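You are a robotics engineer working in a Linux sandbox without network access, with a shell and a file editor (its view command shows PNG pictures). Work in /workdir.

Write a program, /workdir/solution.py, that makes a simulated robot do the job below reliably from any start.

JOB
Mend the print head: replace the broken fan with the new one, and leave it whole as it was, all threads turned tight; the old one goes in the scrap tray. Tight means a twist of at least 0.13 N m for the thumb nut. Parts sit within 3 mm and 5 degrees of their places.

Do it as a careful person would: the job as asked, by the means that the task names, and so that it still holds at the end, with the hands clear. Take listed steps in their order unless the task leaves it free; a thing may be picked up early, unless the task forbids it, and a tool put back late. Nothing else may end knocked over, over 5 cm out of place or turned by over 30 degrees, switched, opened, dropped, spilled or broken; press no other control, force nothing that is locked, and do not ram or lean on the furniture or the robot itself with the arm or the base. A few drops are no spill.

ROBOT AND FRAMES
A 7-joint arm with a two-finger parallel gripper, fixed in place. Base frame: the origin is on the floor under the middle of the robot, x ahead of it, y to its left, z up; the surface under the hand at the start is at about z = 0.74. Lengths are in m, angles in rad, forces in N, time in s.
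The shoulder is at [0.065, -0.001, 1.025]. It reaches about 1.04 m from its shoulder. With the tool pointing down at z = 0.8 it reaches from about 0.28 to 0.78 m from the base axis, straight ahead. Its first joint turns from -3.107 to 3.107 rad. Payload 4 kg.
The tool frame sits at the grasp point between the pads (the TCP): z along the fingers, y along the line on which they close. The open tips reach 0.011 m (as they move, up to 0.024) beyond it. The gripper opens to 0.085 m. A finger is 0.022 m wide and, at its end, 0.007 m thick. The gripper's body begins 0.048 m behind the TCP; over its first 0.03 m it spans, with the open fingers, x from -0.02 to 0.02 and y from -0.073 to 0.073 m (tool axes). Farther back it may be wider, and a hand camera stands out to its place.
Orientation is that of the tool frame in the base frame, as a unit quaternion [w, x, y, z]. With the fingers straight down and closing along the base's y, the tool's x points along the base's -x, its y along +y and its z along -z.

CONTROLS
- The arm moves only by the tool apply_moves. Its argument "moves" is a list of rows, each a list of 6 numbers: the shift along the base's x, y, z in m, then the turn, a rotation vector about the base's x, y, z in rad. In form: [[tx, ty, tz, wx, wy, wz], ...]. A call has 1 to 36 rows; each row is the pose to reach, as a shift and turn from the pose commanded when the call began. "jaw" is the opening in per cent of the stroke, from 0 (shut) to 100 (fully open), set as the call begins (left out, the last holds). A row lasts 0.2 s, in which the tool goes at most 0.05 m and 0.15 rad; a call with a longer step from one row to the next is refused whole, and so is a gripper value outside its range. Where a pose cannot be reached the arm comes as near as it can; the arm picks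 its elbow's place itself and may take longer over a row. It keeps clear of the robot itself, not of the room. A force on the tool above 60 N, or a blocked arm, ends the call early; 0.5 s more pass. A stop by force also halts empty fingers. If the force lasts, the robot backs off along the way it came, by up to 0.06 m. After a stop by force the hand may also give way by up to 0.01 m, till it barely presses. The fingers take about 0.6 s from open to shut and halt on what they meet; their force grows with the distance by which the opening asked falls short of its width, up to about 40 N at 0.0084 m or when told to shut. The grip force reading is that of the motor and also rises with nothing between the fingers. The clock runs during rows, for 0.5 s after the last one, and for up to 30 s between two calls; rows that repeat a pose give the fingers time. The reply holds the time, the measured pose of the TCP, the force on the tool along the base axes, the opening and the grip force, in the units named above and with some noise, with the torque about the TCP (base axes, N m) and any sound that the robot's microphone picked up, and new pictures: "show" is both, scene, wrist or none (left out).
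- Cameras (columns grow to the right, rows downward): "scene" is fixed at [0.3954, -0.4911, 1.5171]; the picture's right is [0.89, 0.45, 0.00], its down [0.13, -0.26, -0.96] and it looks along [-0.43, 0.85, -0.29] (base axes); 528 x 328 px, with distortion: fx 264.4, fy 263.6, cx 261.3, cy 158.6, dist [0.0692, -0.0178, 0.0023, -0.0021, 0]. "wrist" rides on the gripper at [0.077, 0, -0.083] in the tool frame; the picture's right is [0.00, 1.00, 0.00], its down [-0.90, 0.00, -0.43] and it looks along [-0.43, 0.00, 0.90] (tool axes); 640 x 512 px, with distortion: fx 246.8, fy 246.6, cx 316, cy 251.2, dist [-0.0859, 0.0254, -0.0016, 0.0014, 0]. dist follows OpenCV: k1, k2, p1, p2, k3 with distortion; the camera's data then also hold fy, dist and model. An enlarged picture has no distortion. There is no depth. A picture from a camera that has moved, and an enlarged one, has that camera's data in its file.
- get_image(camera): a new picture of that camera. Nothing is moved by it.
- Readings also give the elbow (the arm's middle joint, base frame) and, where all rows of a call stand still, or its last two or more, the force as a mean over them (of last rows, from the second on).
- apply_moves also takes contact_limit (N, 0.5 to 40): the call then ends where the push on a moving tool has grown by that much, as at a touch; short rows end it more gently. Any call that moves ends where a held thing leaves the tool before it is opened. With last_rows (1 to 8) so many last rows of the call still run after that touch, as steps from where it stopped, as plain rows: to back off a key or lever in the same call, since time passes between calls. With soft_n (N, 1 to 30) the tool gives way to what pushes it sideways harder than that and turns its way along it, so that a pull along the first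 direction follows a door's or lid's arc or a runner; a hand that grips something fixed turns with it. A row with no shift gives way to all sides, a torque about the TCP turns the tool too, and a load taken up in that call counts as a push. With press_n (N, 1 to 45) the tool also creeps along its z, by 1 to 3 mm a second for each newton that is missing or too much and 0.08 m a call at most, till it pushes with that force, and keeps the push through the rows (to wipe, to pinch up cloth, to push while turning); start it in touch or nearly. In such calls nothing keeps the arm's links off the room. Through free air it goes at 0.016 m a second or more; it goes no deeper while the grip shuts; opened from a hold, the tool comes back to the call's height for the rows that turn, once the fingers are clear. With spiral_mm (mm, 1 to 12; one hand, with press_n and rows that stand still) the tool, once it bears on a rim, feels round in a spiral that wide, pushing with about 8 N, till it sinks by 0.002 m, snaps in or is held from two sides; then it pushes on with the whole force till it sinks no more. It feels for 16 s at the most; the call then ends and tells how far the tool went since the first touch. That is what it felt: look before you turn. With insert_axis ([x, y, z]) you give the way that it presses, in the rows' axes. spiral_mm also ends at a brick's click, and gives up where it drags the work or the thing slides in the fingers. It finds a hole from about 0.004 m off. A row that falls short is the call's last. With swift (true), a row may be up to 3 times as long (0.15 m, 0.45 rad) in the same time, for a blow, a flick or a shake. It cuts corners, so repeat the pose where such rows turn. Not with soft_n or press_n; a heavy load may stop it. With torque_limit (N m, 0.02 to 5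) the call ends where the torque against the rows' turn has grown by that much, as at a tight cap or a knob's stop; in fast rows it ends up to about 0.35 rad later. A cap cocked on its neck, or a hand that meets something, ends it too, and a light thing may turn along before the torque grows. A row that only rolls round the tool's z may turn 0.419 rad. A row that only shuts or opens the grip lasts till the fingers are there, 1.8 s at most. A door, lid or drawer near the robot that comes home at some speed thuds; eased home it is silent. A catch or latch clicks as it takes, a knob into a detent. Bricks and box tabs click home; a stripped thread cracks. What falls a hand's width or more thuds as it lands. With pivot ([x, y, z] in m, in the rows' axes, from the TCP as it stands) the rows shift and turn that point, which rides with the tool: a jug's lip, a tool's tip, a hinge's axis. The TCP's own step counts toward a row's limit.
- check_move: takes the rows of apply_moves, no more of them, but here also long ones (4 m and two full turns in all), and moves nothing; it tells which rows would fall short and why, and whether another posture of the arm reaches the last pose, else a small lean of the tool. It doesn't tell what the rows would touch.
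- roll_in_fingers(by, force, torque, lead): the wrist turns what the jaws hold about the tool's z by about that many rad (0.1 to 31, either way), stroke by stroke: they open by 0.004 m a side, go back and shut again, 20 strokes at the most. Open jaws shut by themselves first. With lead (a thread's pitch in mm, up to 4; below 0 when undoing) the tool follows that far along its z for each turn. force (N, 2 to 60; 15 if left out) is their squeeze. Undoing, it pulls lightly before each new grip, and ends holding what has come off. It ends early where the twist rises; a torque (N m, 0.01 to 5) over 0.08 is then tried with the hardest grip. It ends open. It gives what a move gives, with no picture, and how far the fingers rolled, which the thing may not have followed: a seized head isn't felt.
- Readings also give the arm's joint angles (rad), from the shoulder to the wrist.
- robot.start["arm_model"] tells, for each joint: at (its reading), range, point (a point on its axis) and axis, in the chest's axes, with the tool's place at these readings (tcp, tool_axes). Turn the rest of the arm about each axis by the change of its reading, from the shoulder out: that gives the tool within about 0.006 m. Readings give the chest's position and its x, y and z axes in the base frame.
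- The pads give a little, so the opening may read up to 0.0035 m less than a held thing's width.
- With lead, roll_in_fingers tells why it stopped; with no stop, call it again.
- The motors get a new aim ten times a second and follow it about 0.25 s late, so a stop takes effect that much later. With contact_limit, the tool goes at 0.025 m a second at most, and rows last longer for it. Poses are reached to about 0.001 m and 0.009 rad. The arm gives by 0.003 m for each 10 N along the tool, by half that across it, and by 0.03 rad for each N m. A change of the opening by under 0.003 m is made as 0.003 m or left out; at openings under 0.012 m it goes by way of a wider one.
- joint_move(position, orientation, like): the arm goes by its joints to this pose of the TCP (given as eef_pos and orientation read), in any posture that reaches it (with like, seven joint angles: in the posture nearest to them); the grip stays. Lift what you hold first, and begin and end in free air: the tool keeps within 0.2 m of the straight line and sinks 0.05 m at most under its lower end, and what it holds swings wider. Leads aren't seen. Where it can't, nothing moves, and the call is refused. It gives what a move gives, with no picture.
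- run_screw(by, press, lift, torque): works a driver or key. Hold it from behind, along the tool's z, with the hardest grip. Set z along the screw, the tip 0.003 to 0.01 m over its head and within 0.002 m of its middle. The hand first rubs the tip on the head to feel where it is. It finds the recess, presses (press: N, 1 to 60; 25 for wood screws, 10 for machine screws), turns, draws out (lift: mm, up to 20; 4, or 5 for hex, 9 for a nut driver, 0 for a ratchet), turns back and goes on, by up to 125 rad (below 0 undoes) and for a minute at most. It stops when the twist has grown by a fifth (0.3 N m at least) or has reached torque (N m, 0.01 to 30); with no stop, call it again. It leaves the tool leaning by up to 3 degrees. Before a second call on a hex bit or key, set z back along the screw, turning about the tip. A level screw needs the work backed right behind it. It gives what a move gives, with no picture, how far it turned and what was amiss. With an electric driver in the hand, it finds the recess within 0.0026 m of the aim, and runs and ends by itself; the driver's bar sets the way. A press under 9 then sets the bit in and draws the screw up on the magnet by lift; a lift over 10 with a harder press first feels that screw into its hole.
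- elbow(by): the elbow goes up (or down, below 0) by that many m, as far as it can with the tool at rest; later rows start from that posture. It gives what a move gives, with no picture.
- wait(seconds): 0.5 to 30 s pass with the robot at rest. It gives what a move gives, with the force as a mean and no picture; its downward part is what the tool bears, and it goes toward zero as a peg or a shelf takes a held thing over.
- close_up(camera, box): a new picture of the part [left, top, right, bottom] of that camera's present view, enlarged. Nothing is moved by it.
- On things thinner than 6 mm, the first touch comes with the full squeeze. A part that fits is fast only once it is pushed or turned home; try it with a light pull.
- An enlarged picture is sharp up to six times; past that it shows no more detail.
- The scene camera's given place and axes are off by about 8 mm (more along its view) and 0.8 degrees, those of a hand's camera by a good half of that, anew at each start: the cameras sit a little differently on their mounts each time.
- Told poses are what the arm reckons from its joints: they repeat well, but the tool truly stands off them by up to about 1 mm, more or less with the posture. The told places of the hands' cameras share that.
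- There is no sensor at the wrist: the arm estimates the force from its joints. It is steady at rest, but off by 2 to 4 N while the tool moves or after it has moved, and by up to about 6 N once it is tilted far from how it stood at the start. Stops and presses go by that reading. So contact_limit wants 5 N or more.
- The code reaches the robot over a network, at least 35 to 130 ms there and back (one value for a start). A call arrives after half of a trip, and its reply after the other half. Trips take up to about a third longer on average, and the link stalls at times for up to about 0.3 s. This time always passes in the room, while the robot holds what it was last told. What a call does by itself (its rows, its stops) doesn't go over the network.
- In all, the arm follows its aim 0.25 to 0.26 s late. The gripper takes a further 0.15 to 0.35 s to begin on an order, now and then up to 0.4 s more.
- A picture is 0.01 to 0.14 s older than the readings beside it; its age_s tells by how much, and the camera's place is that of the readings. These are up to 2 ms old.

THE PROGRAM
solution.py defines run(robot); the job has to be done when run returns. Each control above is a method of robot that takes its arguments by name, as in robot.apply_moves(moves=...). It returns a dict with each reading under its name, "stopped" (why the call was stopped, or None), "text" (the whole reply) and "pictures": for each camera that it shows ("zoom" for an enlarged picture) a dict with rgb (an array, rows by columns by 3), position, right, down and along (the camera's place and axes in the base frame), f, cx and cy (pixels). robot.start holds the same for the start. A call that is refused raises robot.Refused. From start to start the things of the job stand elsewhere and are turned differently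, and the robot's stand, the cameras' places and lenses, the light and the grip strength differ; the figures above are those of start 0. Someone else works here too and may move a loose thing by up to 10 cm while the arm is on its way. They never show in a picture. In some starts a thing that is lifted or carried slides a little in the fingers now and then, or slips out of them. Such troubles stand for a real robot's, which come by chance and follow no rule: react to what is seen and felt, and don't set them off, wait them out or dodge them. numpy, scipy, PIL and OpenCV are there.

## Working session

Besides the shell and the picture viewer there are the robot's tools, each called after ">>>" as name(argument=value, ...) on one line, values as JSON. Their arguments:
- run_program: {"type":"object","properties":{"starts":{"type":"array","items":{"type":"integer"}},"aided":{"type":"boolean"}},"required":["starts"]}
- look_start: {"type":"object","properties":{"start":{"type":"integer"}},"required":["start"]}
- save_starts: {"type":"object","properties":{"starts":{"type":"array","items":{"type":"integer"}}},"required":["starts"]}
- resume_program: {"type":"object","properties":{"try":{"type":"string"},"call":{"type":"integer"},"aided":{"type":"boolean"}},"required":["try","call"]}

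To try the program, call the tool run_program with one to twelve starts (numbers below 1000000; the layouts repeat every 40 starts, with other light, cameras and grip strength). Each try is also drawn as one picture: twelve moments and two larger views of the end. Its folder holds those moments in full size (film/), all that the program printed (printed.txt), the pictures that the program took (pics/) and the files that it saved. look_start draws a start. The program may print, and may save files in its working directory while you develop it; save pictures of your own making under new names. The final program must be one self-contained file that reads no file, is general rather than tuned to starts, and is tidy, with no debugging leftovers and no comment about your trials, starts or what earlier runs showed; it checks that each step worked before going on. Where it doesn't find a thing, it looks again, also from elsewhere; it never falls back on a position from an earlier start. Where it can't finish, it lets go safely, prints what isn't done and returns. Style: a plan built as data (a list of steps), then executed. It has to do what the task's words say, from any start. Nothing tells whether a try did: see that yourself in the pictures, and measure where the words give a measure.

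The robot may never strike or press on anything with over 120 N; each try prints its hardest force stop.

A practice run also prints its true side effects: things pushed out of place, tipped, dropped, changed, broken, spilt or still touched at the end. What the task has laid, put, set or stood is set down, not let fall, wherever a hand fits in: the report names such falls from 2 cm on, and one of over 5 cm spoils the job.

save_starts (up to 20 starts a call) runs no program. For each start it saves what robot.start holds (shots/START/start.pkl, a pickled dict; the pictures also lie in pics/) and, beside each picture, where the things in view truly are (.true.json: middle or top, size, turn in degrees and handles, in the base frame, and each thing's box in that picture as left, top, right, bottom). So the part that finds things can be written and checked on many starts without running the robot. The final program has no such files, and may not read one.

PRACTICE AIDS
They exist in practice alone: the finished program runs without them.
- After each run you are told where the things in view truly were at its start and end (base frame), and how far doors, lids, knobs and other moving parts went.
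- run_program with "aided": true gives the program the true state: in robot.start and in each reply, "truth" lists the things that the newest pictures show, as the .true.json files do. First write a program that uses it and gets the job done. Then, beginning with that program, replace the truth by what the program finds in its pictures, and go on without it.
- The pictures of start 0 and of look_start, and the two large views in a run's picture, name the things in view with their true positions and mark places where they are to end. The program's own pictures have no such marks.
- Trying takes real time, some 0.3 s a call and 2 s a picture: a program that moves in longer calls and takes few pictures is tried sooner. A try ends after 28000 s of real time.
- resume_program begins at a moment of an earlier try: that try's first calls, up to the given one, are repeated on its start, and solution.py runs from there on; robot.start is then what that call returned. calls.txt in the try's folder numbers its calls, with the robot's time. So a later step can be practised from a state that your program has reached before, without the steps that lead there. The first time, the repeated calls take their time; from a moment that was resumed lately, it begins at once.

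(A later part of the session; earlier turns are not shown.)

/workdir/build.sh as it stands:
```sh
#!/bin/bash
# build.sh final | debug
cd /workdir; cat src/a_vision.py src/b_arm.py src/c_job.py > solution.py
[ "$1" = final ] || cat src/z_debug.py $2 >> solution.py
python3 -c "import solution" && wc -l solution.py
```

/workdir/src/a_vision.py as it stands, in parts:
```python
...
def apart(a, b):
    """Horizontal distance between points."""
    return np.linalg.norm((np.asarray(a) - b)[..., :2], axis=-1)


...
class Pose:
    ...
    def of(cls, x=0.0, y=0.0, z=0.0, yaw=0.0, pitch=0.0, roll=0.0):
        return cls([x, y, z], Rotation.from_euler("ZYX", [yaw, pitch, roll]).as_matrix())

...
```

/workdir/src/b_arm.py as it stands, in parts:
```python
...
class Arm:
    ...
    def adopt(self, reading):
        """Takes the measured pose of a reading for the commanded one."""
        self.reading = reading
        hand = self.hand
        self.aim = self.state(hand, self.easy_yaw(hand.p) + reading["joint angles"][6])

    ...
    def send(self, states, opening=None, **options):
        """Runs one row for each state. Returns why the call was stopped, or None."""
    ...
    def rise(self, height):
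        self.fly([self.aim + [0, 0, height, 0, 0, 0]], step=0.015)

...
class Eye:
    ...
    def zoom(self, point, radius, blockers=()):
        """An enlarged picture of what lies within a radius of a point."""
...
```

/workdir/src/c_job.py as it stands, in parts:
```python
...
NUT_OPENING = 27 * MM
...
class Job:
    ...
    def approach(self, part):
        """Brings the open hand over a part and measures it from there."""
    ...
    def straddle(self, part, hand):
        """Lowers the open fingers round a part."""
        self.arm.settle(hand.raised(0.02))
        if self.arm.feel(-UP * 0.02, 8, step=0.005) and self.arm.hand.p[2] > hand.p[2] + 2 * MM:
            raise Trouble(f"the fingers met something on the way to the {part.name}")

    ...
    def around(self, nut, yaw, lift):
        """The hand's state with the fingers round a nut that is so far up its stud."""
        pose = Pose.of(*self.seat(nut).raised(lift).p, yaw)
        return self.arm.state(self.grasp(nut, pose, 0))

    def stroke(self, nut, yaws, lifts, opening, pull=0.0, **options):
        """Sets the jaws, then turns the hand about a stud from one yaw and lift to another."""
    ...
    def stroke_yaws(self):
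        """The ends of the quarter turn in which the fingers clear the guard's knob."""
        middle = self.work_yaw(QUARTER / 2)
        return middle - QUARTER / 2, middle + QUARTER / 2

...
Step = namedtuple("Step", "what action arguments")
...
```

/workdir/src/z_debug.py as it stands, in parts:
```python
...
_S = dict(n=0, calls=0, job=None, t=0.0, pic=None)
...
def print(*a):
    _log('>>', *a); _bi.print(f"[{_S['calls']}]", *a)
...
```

```bash
cd /workdir && for s in 2 5 9; do echo "--- $s"; grep -E "^==.*(screw|tight)|roll_|torque grew|fit .*NUT" runs/014_start$s/printed.txt | sed -n '/screw on the front/,$p' | sed -E "s/ +/ /g; s/n=1 d=\[0. 0. 0.\] \{'by': 1.3, 'force': 40, //; s/F=\[[^]]*\]//; s/the twist at the wrist rose to the torque asked for//; s/d=\[[^]]*\] \{'torque_limit': 0.2, 'jaw': 0.0\}//; s/: the torque grew.*//; s/yaw=.*//" | cut -c1-150; done
```

```text
--- 2
== screw on the front thumb nut (t=532, call 279)
 fit v046 ['NUT'] share=1.00 [-116.7 0.7 0.2] 
 fit v047 ['NUT'] share=1.00 [-19.9 -21.1 84.5] 
 fit v048 ['NUT'] share=0.95 [-19.7 -19.8 67.5] 
 #314 599s apply n=5  -> [-19. -20.2 91.9] w=19.2  Tz=-0.15 j3=0.3 j7=-0.6 stopped in row 4
 fit v049 ['NUT'] share=0.95 [-20. -19.9 65.8] 
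 #331 642s apply n=5  -> [-19.8 -20. 89.7] w=19.2  Tz=-0.11 j3=0.2 j7=0.0 stopped in row 2
 fit v050 ['NUT'] share=0.95 [-20.1 -19.8 64. ] 
== screw on the rear thumb nut (t=646, call 334)
 fit v051 ['NUT'] share=1.00 [-116.1 -58.9 0.3] 
 fit v052 ['NUT'] share=0.92 [19.9 19.6 83.6] 
 fit v053 ['NUT'] share=0.90 [20.2 20.2 67.6] 
 #361 688s apply n=5  -> [20.9 19.2 93.4] w=19.2  Tz=-0.01 j3=1.3 j7=-0.8 stopped in row 5
 fit v054 ['NUT'] share=0.77 [20.1 20.1 66.9] 
 #368 704s apply n=5  -> [20.2 19.6 92. ] w=20.0  Tz=-0.01 j3=0.2 j7=0.0 stopped in row 3
 fit v055 ['NUT'] share=0.73 [20.1 20.1 66.4] 
 #387 752s apply n=5  -> [21.4 19.7 90.4] w=18.9  Tz=-0.15 j3=1.1 j7=-0.6 stopped in row 5
 fit v056 ['NUT'] share=0.87 [20.5 20.2 65.2] 
 fit v057 ['NUT'] share=0.90 [20.3 20.1 62.8] 
 #409 802s apply n=6  -> [20.7 20. 89.6] w=20.0  Tz=-0.25 j3=0.8 j7=-0.4 stopped in row 5
 fit v058 ['NUT'] share=0.89 [20.1 20.1 63.3] 
== tighten the front thumb nut (t=806, call 412)
 #419 822s roll_ 'torque': 0.25, 'lead': 0.8} -> [-19.8 -20.3 88.7] w=28.9  Tz=-0.13 j3=0.5 j7=-1.0 fingers rolled: 1.292 | strokes: 2
 #425 837s roll_ 'torque': 0.25, 'lead': 0.8} -> [-19.2 -20.2 89.1] w=29.2  Tz=-0.05 j3=0.4 j7=-1.1 fingers rolled: 1.292 | strokes: 2
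 #433 855s roll_ 'torque': 0.25, 'lead': 0.8} -> [-19.8 -20.5 89. ] w=29.2  Tz=-0.03 j3=0.3 j7=-1.1 fingers rolled: 1.292 | strokes: 2
 #441 873s roll_ 'torque': 0.2, 'lead': 0.8} -> [-18.7 -20.3 88.4] w=29.2  Tz=-0.13 j3=0.3 j7=-1.1 fingers rolled: 1.292 | strokes: 2
 #446 887s roll_ 'torque': 0.17, 'lead': 0.8} -> [-19.4 -20.6 89.1] w=29.2  Tz=-0.07 j3=0.2 j7=-1.2 fingers rolled: 1.292 | strokes: 2
 #455 907s roll_ 'torque': 0.25, 'lead': 0.8} -> [-19.6 -20.4 89.2] w=29.2  Tz=0.09 j3=0.2 j7=-1.2 fingers rolled: 1.292 | strokes: 2
 #462 923s roll_ 'torque': 0.25, 'lead': 0.8} -> [-19.6 -20.6 88.8] w=29.2  Tz=0.06 j3=0.2 j7=-1.2 fingers rolled: 1.292 | strokes: 2
 #467 938s roll_ 'torque': 0.25, 'lead': 0.8} -> [-19.6 -20.4 88.8] w=29.2  Tz=-0.15 j3=0.2 j7=-1.2 fingers rolled: 1.292 | strokes: 2
 #473 954s roll_ 'torque': 0.2, 'lead': 0.8} -> [-18.6 -20.2 88.8] w=29.2  Tz=0.1 j3=0.2 j7=-1.2 fingers rolled: 1.292 | strokes: 2
 #481 971s roll_ 'torque': 0.17, 'lead': 0.8} -> [-19.6 -20.5 89.1] w=29.2  Tz=-0.04 j3=0.2 j7=-1.2 fingers rolled: 1.292 | strokes: 2
 #488 989s roll_ 'torque': 0.25, 'lead': 0.8} -> [-19.4 -20.4 88.6] w=29.2  Tz=-0.04 j3=0.2 j7=-1.2 fingers rolled: 1.292 | strokes: 2
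 #493 1003s roll_ 'torque': 0.25, 'lead': 0.8} -> [-19.6 -20.6 88.7] w=30.0  Tz=0.08 j3=0.2 j7=-1.2 fingers rolled: 1.292 | strokes: 2
 #498 1025s roll_ 'torque': 0.25, 'lead': 0.8} -> [-19.3 -19.9 88.9] w=29.2  Tz=-0.13 j3=0.1 j7=-0.7  fingers rolled: 0.314 | strokes: 2 | stopped: th
== tighten the rear thumb nut (t=1026, call 499)
 #503 1038s roll_ 'torque': 0.25, 'lead': 0.8} -> [20.8 19.8 89.2] w=29.2  Tz=-0.06 j3=0.2 j7=-1.1 fingers rolled: 1.292 | strokes: 2
 #508 1053s roll_ 'torque': 0.25, 'lead': 0.8} -> [20.7 19.4 89.2] w=29.2  Tz=0.02 j3=0.2 j7=-1.1 fingers rolled: 1.292 | strokes: 2
 #514 1074s roll_ 'torque': 0.25, 'lead': 0.8} -> [20.4 19.7 88.7] w=29.2  Tz=0.09 j3=-0.0 j7=-0.3  fingers rolled: 0.035 | strokes: 2 | stopped: the 
 fit v059 ['NUT'] share=0.94 [-19.9 -19.9 62.8] 
 fit v060 ['NUT'] share=0.98 [20. 20.2 63.3] 
--- 5
== screw on the front thumb nut (t=458, call 223)
 fit v035 ['NUT'] share=1.00 [-116.2 -43.1 0.3] 
 fit v036 ['NUT'] share=1.00 [-19.9 -20.4 84.6] 
 fit v037 ['NUT'] share=1.00 [-19.9 -19.9 67. ] 
 #244 491s apply n=5  -> [-19. -20.1 92.9] w=19.9  Tz=0.34 j3=0.3 j7=-0.4 stopped in row 5
 fit v038 ['NUT'] share=0.98 [-20.1 -19.9 66.6] 
 #257 519s apply n=5  -> [-19.3 -20.4 92. ] w=19.9  Tz=0.16 j3=0.7 j7=-0.1 stopped in row 4
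 fit v039 ['NUT'] share=0.98 [-20.8 -19.9 65.9] 
 #264 533s apply n=5  -> [-19.3 -20.2 91.9] w=19.2  Tz=0.03 j3=0.5 j7=-0.0 stopped in row 3
 fit v040 ['NUT'] share=0.97 [-19.7 -19.9 65. ] 
 #267 537s apply n=6  -> [-19.2 -19.7 91.2] w=19.2  Tz=0.11 j3=0.5 j7=0.1 stopped in row 4
 fit v041 ['NUT'] share=0.97 [-19.8 -19.9 65.9] 
 #272 548s apply n=5  -> [-19.3 -20.6 91.5] w=19.2  Tz=0.32 j3=1.1 j7=-0.7 stopped in row 5
 fit v042 ['NUT'] share=0.97 [-19.8 -19.9 65.3] 
 #283 572s apply n=5  -> [-19.4 -20. 90.6] w=19.9  Tz=-0.01 j3=0.1 j7=0.1 stopped in row 2
 fit v043 ['NUT'] share=0.97 [-20. -19.9 64.4] 
 #292 591s apply n=5  -> [-19.8 -20.8 89.5] w=19.9  Tz=0.17 j3=1.0 j7=-0.5 stopped in row 5
 fit v044 ['NUT'] share=1.00 [-19.9 -19.9 63.6] 
== screw on the rear thumb nut (t=596, call 295)
 fit v045 ['NUT'] share=1.00 [-100.4 121.5 0.3] 
 fit v046 ['NUT'] share=0.97 [20.5 18.8 83.5] 
 fit v047 ['NUT'] share=0.58 [19.9 20. 74.5] 
 fit v049 ['NUT'] share=0.52 [-28.2 -36.8 18. ] 
 fit v050 ['NUT'] share=1.00 [-115.1 33.8 0.1] 
 fit v051 ['NUT'] share=0.97 [-115.2 34.9 0.3] 
 fit v052 ['NUT'] share=0.85 [-114.9 34.1 0.5] 
 fit v053 ['NUT'] share=0.92 [20.9 20.9 84.6] 
 fit v054 ['NUT'] share=0.92 [20.3 20.3 67.7] 
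 #344 671s apply n=5  -> [21.5 19.7 93.7] w=19.9  Tz=0.2 j3=1.0 j7=-0.6 stopped in row 5
 fit v055 ['NUT'] share=0.89 [20.5 20.1 67.1] 
 #351 686s apply n=5  -> [21.2 19.7 92.6] w=19.7  Tz=0.17 j3=0.5 j7=-0.0 stopped in row 4
 fit v056 ['NUT'] share=0.92 [20.4 20.1 66.1] 
 #366 719s apply n=5  -> [21.6 19.7 91.5] w=19.9  Tz=0.01 j3=0.2 j7=-0.3 stopped in row 4
 fit v057 ['NUT'] share=0.90 [20.4 20.1 65.2] 
 #369 723s apply n=6  -> [21.3 20. 91. ] w=19.7  Tz=0.26 j3=0.3 j7=0.1 stopped in row 4
 fit v058 ['NUT'] share=0.95 [20.4 20.1 65.5] 
 #372 729s apply n=6  -> [21.6 19. 91.6] w=19.7  Tz=0.27 j3=1.2 j7=-0.6 stopped in row 6
 fit v059 ['NUT'] share=0.92 [20.3 20.1 65.3] 
 #381 753s apply n=5  -> [21.7 19.5 91.3] w=19.7  Tz=0.19 j3=1.1 j7=-0.5 stopped in row 5
 fit v060 ['NUT'] share=0.94 [20.1 20.1 64.6] 
 #384 758s apply n=5  -> [21.6 19.5 90.8] w=19.7  Tz=0.25 j3=1.1 j7=-0.5 stopped in row 5
 fit v061 ['NUT'] share=0.97 [20.5 20.1 64.2] 
 fit v062 ['NUT'] share=0.95 [20.3 20.2 64.5] 
 #395 775s apply n=5  -> [21.5 19.3 91.1] w=19.9  Tz=0.11 j3=1.2 j7=-0.6 stopped in row 5
 fit v063 ['NUT'] share=0.94 [20.5 20.1 64. ] 
 #398 782s apply n=6  -> [20.9 19. 89.9] w=19.2  Tz=0.31 j3=1.2 j7=-0.6 stopped in row 6
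 fit v064 ['NUT'] share=0.95 [20.5 20.1 64.2] 
 #401 786s apply n=6  -> [20.9 19.8 89.9] w=19.9  Tz=0.22 j3=0.4 j7=0.1 stopped in row 5
 fit v065 ['NUT'] share=0.95 [20.3 20.1 64. ] 
 #404 792s apply n=5  -> [21.6 19.6 90. ] w=18.7  Tz=0.07 j3=0.7 j7=-0.6 stopped in row 5
 fit v066 ['NUT'] share=0.94 [20.5 20.1 63.8] 
== tighten the front thumb nut (t=796, call 407)
 #414 811s roll_ 'torque': 0.25, 'lead': 0.8} -> [-19.3 -20.2 89.1] w=29.5  Tz=0.08 j3=0.1 j7=-1.0 fingers rolled: 1.292 | strokes: 2
 #421 828s roll_ 'torque': 0.25, 'lead': 0.8} -> [-18.4 -20.2 89.3] w=29.5  Tz=0.13 j3=0.1 j7=-1.0 fingers rolled: 1.292 | strokes: 2
 #429 846s roll_ 'torque': 0.25, 'lead': 0.8} -> [-19.2 -20.5 89.6] w=29.5  Tz=0.2 j3=0.1 j7=-1.0 fingers rolled: 1.292 | strokes: 2
 #437 864s roll_ 'torque': 0.2, 'lead': 0.8} -> [-19.5 -20.2 89. ] w=29.3  Tz=0.27 j3=0.2 j7=-0.9 fingers rolled: 1.292 | strokes: 2
 #443 879s roll_ 'torque': 0.17, 'lead': 0.8} -> [-18.8 -20.4 88.7] w=29.3  Tz=0.11 j3=0.2 j7=-0.9 fingers rolled: 1.292 | strokes: 2
 #450 896s roll_ 'torque': 0.25, 'lead': 0.8} -> [-18.7 -20.3 89.3] w=29.3  Tz=0.22 j3=0.2 j7=-0.9 fingers rolled: 1.292 | strokes: 2
 #457 918s roll_ 'torque': 0.25, 'lead': 0.8} -> [-19.3 -19.9 89.4] w=29.3  Tz=0.14 j3=-0.0 j7=-0.3  fingers rolled: 0.384 | strokes: 2 | stopped: the
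== tighten the rear thumb nut (t=919, call 458)
 #465 934s roll_ 'torque': 0.25, 'lead': 0.8} -> [21.6 19.3 89.3] w=29.3  Tz=0.15 j3=0.2 j7=-0.9 fingers rolled: 1.292 | strokes: 2
 #470 949s roll_ 'torque': 0.25, 'lead': 0.8} -> [21.2 20. 89.1] w=29.3  Tz=-0.01 j3=0.2 j7=-0.9 fingers rolled: 1.292 | strokes: 2
 #476 964s roll_ 'torque': 0.25, 'lead': 0.8} -> [21.3 19.5 88.8] w=29.3  Tz=0.2 j3=0.2 j7=-0.9 fingers rolled: 1.292 | strokes: 2
 #483 981s roll_ 'torque': 0.2, 'lead': 0.8} -> [21.2 19.3 88.9] w=29.3  Tz=0.07 j3=0.2 j7=-0.9 fingers rolled: 1.292 | strokes: 2
 #491 998s roll_ 'torque': 0.17, 'lead': 0.8} -> [21.1 19.7 89.2] w=29.3  Tz=0.32 j3=0.2 j7=-0.9 fingers rolled: 1.292 | strokes: 2
 #498 1015s roll_ 'torque': 0.25, 'lead': 0.8} -> [21.5 19.4 89. ] w=29.3  Tz=0.2 j3=0.2 j7=-0.9 fingers rolled: 1.292 | strokes: 2
 #504 1036s roll_ 'torque': 0.25, 'lead': 0.8} -> [20.8 20.1 89.4] w=29.3  Tz=0.1 j3=-0.1 j7=0.0  fingers rolled: 0.035 | strokes: 2 | stopped: the tw
 fit v067 ['NUT'] share=0.98 [-19.9 -19.9 62.7] 
 fit v068 ['NUT'] share=1.00 [20.1 20.3 63.1] 
--- 9
== screw on the front thumb nut (t=512, call 273)
 fit v046 ['NUT'] share=0.00 [-129.3 9.3 0. ] 
 fit v048 ['NUT'] share=1.00 [-173.9 -42. -0.1] 
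 fit v049 ['NUT'] share=0.98 [-173.8 -41.9 0. ] 
 fit v050 ['NUT'] share=1.00 [-18.2 -21.2 83.1] 
 fit v051 ['NUT'] share=0.98 [-19.7 -20.2 67.5] 
 #313 583s apply n=5  -> [-19. -20.6 91.4] w=19.1  Tz=0.19 j3=0.7 j7=-0.9 stopped in row 5
 fit v052 ['NUT'] share=0.94 [-19.9 -19.9 65.9] 
 fit v053 ['NUT'] share=0.98 [-19.9 -19.9 64.2] 
 #347 660s apply n=5  -> [-19.7 -20.7 88.6] w=18.9  Tz=-0.35 j3=0.1 j7=-0.5 stopped in row 4
 fit v054 ['NUT'] share=0.97 [-20. -19.9 62.7] 
== screw on the rear thumb nut (t=664, call 350)
 fit v055 ['NUT'] share=1.00 [-119.4 -54.9 0.2] 
 fit v056 ['NUT'] share=0.94 [20. 19.1 84.2] 
 fit v057 ['NUT'] share=0.89 [20.1 20.1 66.8] 
 #385 725s apply n=5  -> [20.2 19.4 91.1] w=19.9  Tz=-0.08 j3=0.1 j7=0.0 stopped in row 3
 fit v058 ['NUT'] share=0.89 [20.2 20.1 66.3] 
 fit v059 ['NUT'] share=0.92 [20. 20.1 64.4] 
 #411 782s apply n=5  -> [21.1 20.1 90.2] w=19.9  Tz=0.01 j3=0.7 j7=-0.2 stopped in row 4
 fit v060 ['NUT'] share=0.89 [20.1 20.1 64.2] 
 #420 801s apply n=5  -> [20.6 20. 89.6] w=19.9  Tz=0.03 j3=0.6 j7=-0.2 stopped in row 4
 fit v061 ['NUT'] share=0.95 [20.1 20.1 63.4] 
== tighten the front thumb nut (t=805, call 423)
 #428 822s roll_ 'torque': 0.25, 'lead': 0.8} -> [-19.7 -19.3 89. ] w=29.2  Tz=0.06 j3=0.4 j7=0.3  fingers rolled: 0.035 | strokes: 2 | stopped: the t
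== tighten the rear thumb nut (t=824, call 429)
 #433 835s roll_ 'torque': 0.25, 'lead': 0.8} -> [20.6 19.8 88.8] w=29.2  Tz=0.12 j3=0.6 j7=-0.7 fingers rolled: 1.292 | strokes: 2
 #441 852s roll_ 'torque': 0.25, 'lead': 0.8} -> [21.1 19.7 88.8] w=28.8  Tz=0.01 j3=0.5 j7=-0.7 fingers rolled: 1.292 | strokes: 2
 #449 870s roll_ 'torque': 0.25, 'lead': 0.8} -> [20.9 19.7 88.9] w=29.2  Tz=0.1 j3=0.4 j7=-0.8 fingers rolled: 1.292 | strokes: 2
 #454 893s roll_ 'torque': 0.2, 'lead': 0.8} -> [20. 19.6 88.9] w=29.2  Tz=0.08 j3=0.2 j7=-0.1  fingers rolled: 0.925 | strokes: 2 | stopped: the twis
 fit v062 ['NUT'] share=1.00 [-20.1 -20. 62.9] 
 fit v063 ['NUT'] share=0.97 [20. 20.1 62.9] 
```

```bash
cd /workdir && cat > dev/p_torque.py <<'E'

def probe(job):
    nut = job.parts["front nut"]; arm = job.arm
    low, high = job.stroke_yaws()
    def yaw():
        job.eye.zoom(nut.pose.p, 0.02)
        t = [t for t in _S['truth'] if t['name'] == 'thumb nut']
        return min(t, key=lambda t: apart(t['centre'], nut.pose.p))['yaw']
    def still(opening=None):
        arm.send([arm.aim] * 4, opening); return arm.reading['ft_torque'][2]
    def curve(n):
        job.stroke(nut, (arm.aim[3], high + 0.17), (0, 0), NUT_OPENING)
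        arm.send([job.around(nut, high + 0.08, 0), job.around(nut, high, 0)])
        t0 = still(); t1 = still(0); ff = arm.reading['finger_force']; T = []; W = [arm.width]
        for k in range(1, n + 1):
            a = job.around(nut, high - 0.175 * k, 0)
            arm.send([(arm.aim + a) / 2, a, a, a, a]); T.append(arm.reading['ft_torque'][2]); W.append(arm.width)
            if 'crack' in arm.reading['text']: print('CRACK')
        t2 = still(NUT_OPENING); t3 = still()
        print(f"ff={ff} open {t0} shut {t1} curve {T} open {t2} {t3} w {np.array(W)*1e3} yaw {yaw()}")
    def roll(force=40, torque=0.25):
        job.stroke(nut, (arm.aim[3], high), (0, 0), NUT_OPENING)
        arm.adopt(job.robot.roll_in_fingers(by=1.3, force=force, torque=torque, lead=0.8))
        t = arm.reading['text']; ok = 'asked for' in t
        print('roll', t.split('fingers rolled:')[1].replace('\n', ' ')[:60], 'yaw', yaw()); return ok
    job.approach(nut)
    job.straddle(nut, Pose.of(*job.around(nut, high, 0)))
    print('yaw', yaw())
    curve(9)
    roll(); roll()
    for _ in range(2):
        job.stroke(nut, (arm.aim[3], low), (0, 0), NUT_OPENING)
        job.stroke(nut, (low, high), (0, 0), 0)
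    job.stroke(nut, (high, high), (0, 0), NUT_OPENING)
    print('undone', yaw())
    for _ in range(5):
        if roll(): break
    curve(7)
    arm.rise(0.04)
PLAN = PLAN[:2] + [Step("probe", probe, ())]
E
./build.sh debug dev/p_torque.py
```

```text
1334 solution.py
```

>>> run_program(starts=[2,5,9,11,12,13,14,15], aided=true)

```text
start 2: the program ran to its end; ended at 149 s after 75 calls; force stops 0; side effects: none; picture: runs/015_start2/film.png
truly, at the start (base frame, m): new fan middle [0.068, 0.623, 0.747], turned 37.0 degrees; fan guard middle [0.445, 0.389, 0.807], turned -45.0 degrees; thumb nut middle [0.417, 0.389, 0.809], turned -45.0 degrees; thumb nut middle [0.474, 0.389, 0.809], turned -45.0 degrees; broken fan middle [0.445, 0.389, 0.791], turned -45.0 degrees; scrap tray top [0.27, 0.571, 0.744], turned 58.0 degrees; scrap tray middle [0.27, 0.571, 0.754], turned 58.0 degrees
truly, at the end (base frame, m): new fan middle [0.068, 0.623, 0.747], turned 37.0 degrees; fan guard middle [0.445, 0.389, 0.807], turned -45.0 degrees; thumb nut middle [0.417, 0.389, 0.809], turned -100.0 degrees; thumb nut middle [0.474, 0.389, 0.809], turned -45.0 degrees; broken fan middle [0.445, 0.389, 0.791], turned -45.0 degrees; scrap tray top [0.27, 0.571, 0.744], turned 58.0 degrees; scrap tray middle [0.27, 0.571, 0.754], turned 58.0 degrees; print head leaflet middle [0.46, 0.758, 0.873], turned -41.0 degrees
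[26] yaw -45.0
[42] ff=47.8 open -0.07 shut -0.14 curve [-0.01, 0.09, 0.06, -0.04, 0.14, 0.13, 0.25, 0.37, 0.19] open 0.06 0.08 w [20.  20.  20.  20.  19.6 19.2 19.2 19.2 19.6 20. ] yaw -101.0
[45] roll  0.035 strokes: 2 stopped: the twist at the wrist rose to th yaw -102.0
[48] roll  0.017 strokes: 2 stopped: the twist at the wrist rose to th yaw -102.0
[54] undone 60.0
[57] roll  1.292 strokes: 2 yaw -15.0
[60] roll  0.82 strokes: 2 stopped: the twist at the wrist rose to the yaw -76.0
[74] ff=47.5 open 0.01 shut -0.12 curve [0.05, 0.09, 0.25, 0.14, 0.27, 0.21, -0.16] open -0.12 -0.13 w [20.  19.2 19.2 19.2 19.2 20.  20.  19.2] yaw -100.0
[75] The print head is mended.

start 5: the program ran to its end; ended at 153 s after 76 calls; force stops 0; side effects: none; picture: runs/015_start5/film.png
truly, at the start (base frame, m): new fan middle [0.277, 0.551, 0.747], turned -41.0 degrees; fan guard middle [0.551, 0.283, 0.807], turned -45.0 degrees; thumb nut middle [0.523, 0.283, 0.809], turned -45.0 degrees; thumb nut middle [0.58, 0.283, 0.809], turned -45.0 degrees; broken fan middle [0.551, 0.283, 0.791], turned -45.0 degrees; scrap tray top [0.443, 0.456, 0.744], turned 61.0 degrees; scrap tray middle [0.443, 0.456, 0.754], turned 61.0 degrees
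truly, at the end (base frame, m): new fan middle [0.277, 0.551, 0.747], turned -41.0 degrees; fan guard middle [0.551, 0.283, 0.807], turned -45.0 degrees; thumb nut middle [0.523, 0.283, 0.809], turned -100.0 degrees; thumb nut middle [0.58, 0.283, 0.809], turned -45.0 degrees; broken fan middle [0.551, 0.283, 0.791], turned -45.0 degrees; scrap tray top [0.443, 0.456, 0.744], turned 61.0 degrees; scrap tray middle [0.443, 0.456, 0.754], turned 61.0 degrees; print head leaflet middle [0.585, 0.683, 0.873], turned -47.0 degrees
[24] yaw -45.0
[40] ff=45.7 open 0.06 shut 0.03 curve [0.07, 0.42, 0.18, 0.11, 0.12, 0.2, 0.52, 0.41, 0.5] open 0.28 0.27 w [19.9 19.9 19.9 19.9 19.2 19.2 19.2 19.2 19.7 19.9] yaw -100.0
[43] roll  0.035 strokes: 2 stopped: the twist at the wrist rose to th yaw -100.0
[46] roll  0.017 strokes: 2 stopped: the twist at the wrist rose to th yaw -101.0
[52] undone 60.0
[55] roll  1.292 strokes: 2 yaw -14.0
[58] roll  1.292 strokes: 2 yaw -83.0
[61] roll  0.209 strokes: 2 stopped: the twist at the wrist rose to th yaw -77.0
[75] ff=45.4 open 0.18 shut 0.11 curve [0.14, 0.31, 0.39, 0.55, 0.39, 0.09, 0.11] open 0.13 0.13 w [19.9 19.2 19.2 19.2 19.2 19.9 19.9 19.2] yaw -100.0
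[76] The print head is mended.

start 9: the program ran to its end; ended at 155 s after 77 calls; force stops 0; side effects: none; picture: runs/015_start9/film.png
truly, at the start (base frame, m): new fan middle [0.469, 0.316, 0.747], turned 90.0 degrees; fan guard middle [0.54, -0.09, 0.807], turned -90.0 degrees; thumb nut middle [0.52, -0.07, 0.809], turned -90.0 degrees; thumb nut middle [0.56, -0.11, 0.809], turned -90.0 degrees; broken fan middle [0.54, -0.09, 0.791], turned -90.0 degrees; scrap tray top [0.617, 0.156, 0.744], turned -165.0 degrees; scrap tray middle [0.617, 0.156, 0.754], turned -165.0 degrees
truly, at the end (base frame, m): new fan middle [0.469, 0.316, 0.747], turned 90.0 degrees; fan guard middle [0.54, -0.09, 0.807], turned -90.0 degrees; thumb nut middle [0.52, -0.07, 0.809], turned -144.0 degrees; thumb nut middle [0.56, -0.11, 0.809], turned -90.0 degrees; broken fan middle [0.54, -0.09, 0.791], turned -90.0 degrees; scrap tray top [0.617, 0.156, 0.744], turned -165.0 degrees; scrap tray middle [0.617, 0.156, 0.754], turned -165.0 degrees; print head leaflet middle [0.826, 0.137, 0.873], turned -85.0 degrees
[25] yaw -90.0
[41] ff=48.0 open 0.08 shut 0.1 curve [0.19, 0.29, 0.02, 0.15, 0.1, 0.25, 0.25, 0.24, 0.24] open 0.04 0.04 w [19.9 19.9 19.9 19.9 19.1 19.1 19.1 19.1 19.5 19.9] yaw -146.0
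[44] roll  0.035 strokes: 2 stopped: the twist at the wrist rose to th yaw -146.0
[47] roll  0.017 strokes: 2 stopped: the twist at the wrist rose to th yaw -147.0
[53] undone 16.0
[56] roll  1.292 strokes: 2 yaw -59.0
[59] roll  1.292 strokes: 2 yaw -126.0
[62] roll  0.209 strokes: 2 stopped: the twist at the wrist rose to th yaw -122.0
[76] ff=47.7 open 0.01 shut 0.01 curve [-0.01, 0.21, 0.19, 0.26, 0.16, 0.08, 0.09] open 0.04 0.05 w [19.9 19.1 19.1 19.1 19.1 19.9 19.9 19.1] yaw -144.0
[77] The print head is mended.

start 11: the program ran to its end; ended at 148 s after 74 calls; force stops 0; side effects: none; picture: runs/015_start11/film.png
truly, at the start (base frame, m): new fan middle [0.191, 0.677, 0.747], turned -148.0 degrees; fan guard middle [0.516, 0.318, 0.807], turned -45.0 degrees; thumb nut middle [0.488, 0.318, 0.809], turned -45.0 degrees; thumb nut middle [0.544, 0.318, 0.809], turned -45.0 degrees; broken fan middle [0.516, 0.318, 0.791], turned -45.0 degrees; scrap tray top [0.298, 0.542, 0.744], turned 58.0 degrees
truly, at the end (base frame, m): new fan middle [0.191, 0.677, 0.747], turned -148.0 degrees; fan guard middle [0.516, 0.318, 0.807], turned -45.0 degrees; thumb nut middle [0.488, 0.318, 0.809], turned -97.0 degrees; thumb nut middle [0.544, 0.318, 0.809], turned -45.0 degrees; broken fan middle [0.516, 0.318, 0.791], turned -45.0 degrees; scrap tray top [0.298, 0.542, 0.744], turned 58.0 degrees; scrap tray middle [0.298, 0.542, 0.754], turned 58.0 degrees; print head leaflet middle [0.535, 0.695, 0.873], turned -45.0 degrees
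[25] yaw -45.0
[41] ff=36.3 open 0.03 shut 0.04 curve [-0.02, -0.05, 0.05, 0.16, 0.1, 0.28, 0.18, 0.13, -0.09] open -0.01 -0.01 w [20.  20.  20.  20.  19.6 19.2 19.2 19.2 19.6 20. ] yaw -96.0
[44] roll  0.035 strokes: 2 stopped: the twist at the wrist rose to th yaw -98.0
[47] roll  0.0 strokes: 2 stopped: the twist at the wrist rose to the  yaw -98.0
[53] undone 59.0
[56] roll  1.292 strokes: 2 yaw -15.0
[59] roll  0.82 strokes: 2 stopped: the twist at the wrist rose to the yaw -74.0
[73] ff=36.4 open -0.03 shut 0.0 curve [-0.14, 0.16, 0.06, 0.23, 0.24, 0.2, 0.13] open 0.0 0.01 w [19.6 19.2 19.2 19.2 19.6 20.  19.6 18.9] yaw -97.0
[74] The print head is mended.

start 12: the program ran to its end; ended at 147 s after 75 calls; force stops 0; side effects: none; picture: runs/015_start12/film.png
truly, at the start (base frame, m): new fan middle [0.408, 0.388, 0.747], turned -36.0 degrees; fan guard middle [0.622, 0.283, 0.807], turned -45.0 degrees; thumb nut middle [0.594, 0.283, 0.809], turned -45.0 degrees; thumb nut middle [0.65, 0.283, 0.809], turned -45.0 degrees; broken fan middle [0.622, 0.283, 0.791], turned -45.0 degrees; scrap tray top [0.474, 0.507, 0.744], turned -106.0 degrees
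truly, at the end (base frame, m): new fan middle [0.408, 0.388, 0.747], turned -36.0 degrees; fan guard middle [0.622, 0.283, 0.807], turned -45.0 degrees; thumb nut middle [0.594, 0.283, 0.809], turned -97.0 degrees; thumb nut middle [0.65, 0.283, 0.809], turned -45.0 degrees; broken fan middle [0.622, 0.283, 0.791], turned -45.0 degrees; scrap tray top [0.474, 0.507, 0.744], turned -106.0 degrees; scrap tray middle [0.474, 0.507, 0.754], turned -106.0 degrees; print head leaflet middle [0.741, 0.61, 0.873], turned -46.0 degrees
[26] yaw -45.0
[42] ff=44.2 open -0.01 shut 0.04 curve [0.02, 0.09, 0.18, -0.22, 0.1, 0.2, 0.23, 0.16, -0.14] open -0.23 -0.23 w [19.9 19.9 19.9 19.9 19.2 19.2 19.2 19.2 19.7 19.9] yaw -100.0
[45] roll  0.017 strokes: 2 stopped: the twist at the wrist rose to th yaw -101.0
[48] roll  0.035 strokes: 2 stopped: the twist at the wrist rose to th yaw -101.0
[54] undone 59.0
[57] roll  1.292 strokes: 2 yaw -16.0
[60] roll  0.908 strokes: 2 stopped: the twist at the wrist rose to th yaw -87.0
[74] ff=43.7 open -0.12 shut 0.01 curve [0.1, -0.17, 0.25, 0.08, 0.04, 0.09, 0.1] open 0.03 0.02 w [19.9 19.9 19.2 19.2 19.7 19.9 19.7 18.7] yaw -97.0
[75] The print head is mended.

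start 13: the program ran to its end; ended at 140 s after 74 calls; force stops 0; side effects: none; picture: runs/015_start13/film.png
truly, at the start (base frame, m): new fan middle [0.079, 0.58, 0.747], turned 83.0 degrees; fan guard middle [0.445, 0.318, 0.807], turned -45.0 degrees; thumb nut middle [0.417, 0.318, 0.809], turned -45.0 degrees; thumb nut middle [0.474, 0.318, 0.809], turned -45.0 degrees; broken fan middle [0.445, 0.318, 0.791], turned -45.0 degrees; scrap tray top [0.157, 0.486, 0.744], turned -38.0 degrees; print head leaflet middle [0.499, 0.659, 0.873], turned -37.0 degrees
truly, at the end (base frame, m): new fan middle [0.079, 0.58, 0.747], turned 83.0 degrees; fan guard middle [0.445, 0.318, 0.807], turned -45.0 degrees; thumb nut middle [0.417, 0.318, 0.809], turned -97.0 degrees; thumb nut middle [0.474, 0.318, 0.809], turned -45.0 degrees; broken fan middle [0.445, 0.318, 0.791], turned -45.0 degrees; scrap tray top [0.157, 0.486, 0.744], turned -38.0 degrees; scrap tray middle [0.157, 0.486, 0.754], turned -38.0 degrees; print head leaflet middle [0.499, 0.659, 0.873], turned -37.0 degrees
[25] yaw -45.0
[41] ff=35.7 open 0.0 shut 0.03 curve [0.0, 0.12, 0.18, 0.09, 0.02, 0.48, 0.23, 0.1, 0.2] open 0.1 0.1 w [19.9 19.9 19.9 19.9 19.6 19.2 19.2 19.2 19.6 19.9] yaw -97.0
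[44] roll  0.0 strokes: 2 stopped: the twist at the wrist rose to the  yaw -98.0
[47] roll  0.035 strokes: 2 stopped: the twist at the wrist rose to th yaw -98.0
[53] undone 60.0
[56] roll  1.292 strokes: 2 yaw -14.0
[59] roll  0.733 strokes: 2 stopped: the twist at the wrist rose to th yaw -85.0
[73] ff=35.5 open -0.02 shut 0.01 curve [0.15, 0.04, 0.36, 0.21, 0.23, 0.09, 0.12] open 0.06 0.05 w [19.9 19.9 19.2 19.2 19.6 19.9 19.6 18.7] yaw -97.0
[74] The print head is mended.

start 14: the program ran to its end; ended at 163 s after 77 calls; force stops 0; side effects: none; picture: runs/015_start14/film.png
truly, at the start (base frame, m): new fan middle [0.302, 0.433, 0.747], turned 100.0 degrees; fan guard middle [0.551, 0.283, 0.807], turned -45.0 degrees; thumb nut middle [0.523, 0.283, 0.809], turned -45.0 degrees; thumb nut middle [0.58, 0.283, 0.809], turned -45.0 degrees; broken fan middle [0.551, 0.283, 0.791], turned -45.0 degrees; scrap tray top [0.41, 0.536, 0.744], turned 13.0 degrees; scrap tray middle [0.41, 0.536, 0.754], turned 13.0 degrees
truly, at the end (base frame, m): new fan middle [0.302, 0.433, 0.747], turned 100.0 degrees; fan guard middle [0.551, 0.283, 0.807], turned -45.0 degrees; thumb nut middle [0.523, 0.283, 0.809], turned -97.0 degrees; thumb nut middle [0.58, 0.283, 0.809], turned -45.0 degrees; broken fan middle [0.551, 0.283, 0.791], turned -45.0 degrees; scrap tray top [0.41, 0.536, 0.744], turned 13.0 degrees; scrap tray middle [0.41, 0.536, 0.754], turned 13.0 degrees; print head leaflet middle [0.605, 0.644, 0.873], turned -48.0 degrees
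[25] yaw -45.0
[41] ff=35.8 open 0.2 shut 0.01 curve [0.15, 0.25, 0.05, 0.17, 0.11, 0.21, 0.3, 0.42, 0.16] open 0.12 0.12 w [20.1 20.1 20.1 20.1 19.2 19.2 19.2 19.6 20.1 19.6] yaw -93.0
[44] roll  1.292 strokes: 4 yaw -97.0
[47] roll  0.0 strokes: 2 stopped: the twist at the wrist rose to the  yaw -98.0
[53] undone 60.0
[56] roll  1.292 strokes: 2 yaw -15.0
[59] roll  1.292 strokes: 2 yaw -80.0
[62] roll  0.035 strokes: 2 stopped: the twist at the wrist rose to th yaw -80.0
[76] ff=36.0 open 0.2 shut -0.02 curve [0.09, 0.1, 0.29, 0.3, 0.51, 0.37, 0.25] open 0.18 0.18 w [20.1 19.6 19.2 19.2 19.6 20.1 19.6 19.2] yaw -97.0
[77] The print head is mended.

start 15: the program ran to its end; ended at 141 s after 74 calls; force stops 0; side effects: none; picture: runs/015_start15/film.png
truly, at the start (base frame, m): new fan middle [0.184, 0.709, 0.747], turned -2.0 degrees; fan guard middle [0.516, 0.389, 0.807], turned -45.0 degrees; thumb nut middle [0.488, 0.389, 0.809], turned -45.0 degrees; thumb nut middle [0.544, 0.389, 0.809], turned -45.0 degrees; broken fan middle [0.516, 0.389, 0.791], turned -45.0 degrees; scrap tray top [0.324, 0.613, 0.744], turned 115.0 degrees
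truly, at the end (base frame, m): new fan middle [0.184, 0.709, 0.747], turned -2.0 degrees; fan guard middle [0.516, 0.389, 0.807], turned -45.0 degrees; thumb nut middle [0.488, 0.389, 0.809], turned -98.0 degrees; thumb nut middle [0.544, 0.389, 0.809], turned -45.0 degrees; broken fan middle [0.516, 0.389, 0.791], turned -45.0 degrees; scrap tray top [0.324, 0.613, 0.744], turned 115.0 degrees; scrap tray middle [0.324, 0.613, 0.754], turned 115.0 degrees; print head leaflet middle [0.646, 0.697, 0.873], turned -39.0 degrees
[25] yaw -45.0
[41] ff=38.8 open 0.09 shut 0.08 curve [0.16, 0.11, 0.03, 0.09, 0.19, 0.28, 0.22, 0.23, 0.2] open 0.09 0.1 w [20.  20.  20.  20.  19.2 19.2 19.2 19.2 19.6 20. ] yaw -97.0
[44] roll  0.017 strokes: 2 stopped: the twist at the wrist rose to th yaw -98.0
[47] roll  0.017 strokes: 2 stopped: the twist at the wrist rose to th yaw -99.0
[53] undone 60.0
[56] roll  1.292 strokes: 2 yaw -15.0
[59] roll  0.82 strokes: 2 stopped: the twist at the wrist rose to the yaw -78.0
[73] ff=39.0 open 0.06 shut 0.02 curve [0.11, 0.26, 0.38, 0.34, 0.17, 0.06, 0.12] open 0.1 0.09 w [20.  19.2 19.2 19.2 19.6 20.  19.6 18.8] yaw -98.0
[74] The print head is mended.
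```

```bash
cd /workdir && cat > dev/p_torque2.py <<'E'

def probe(job):
    nut = job.parts["front nut"]; arm = job.arm
    low, high = job.stroke_yaws()
    def yaw():
        job.eye.zoom(nut.pose.p, 0.02)
        t = [t for t in _S['truth'] if t['name'] == 'thumb nut']
        return min(t, key=lambda t: apart(t['centre'], nut.pose.p))['yaw']
    def still(opening=None):
        arm.send([arm.aim] * 4, opening); return arm.reading['ft_torque'][2]
    def bite(y0, d):
        a = job.around(nut, y0 - d, 0)
        arm.send([arm.aim, *np.linspace(arm.aim, a, 4)[1:], a, a, a], 0); t = arm.reading['ft_torque'][2]; w = arm.width
        return t - still(NUT_OPENING), w
    job.approach(nut)
    job.straddle(nut, Pose.of(*job.around(nut, high, 0)))
    y0 = yaw(); out = []
    y = high
    for k in range(13):
        t, w = bite(y, 0.13); y -= 0.13
        out.append(f"{y0 - yaw():.0f}:{t:.2f}/{w*1e3:.1f}")
    print(' '.join(out)); out = []
    for k in range(1, 13):
        job.stroke(nut, (arm.aim[3], high), (0, 0), NUT_OPENING)
        t, w = bite(high, 0.0875 * k)
        out.append(f"{5*k}d:{t:.2f}/{w*1e3:.1f}/{y0 - yaw():.0f}")
    print(' '.join(out))
    arm.rise(0.04)
PLAN = PLAN[:2] + [Step("probe", probe, ())]
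E
./build.sh debug dev/p_torque2.py
```

```text
1323 solution.py
```

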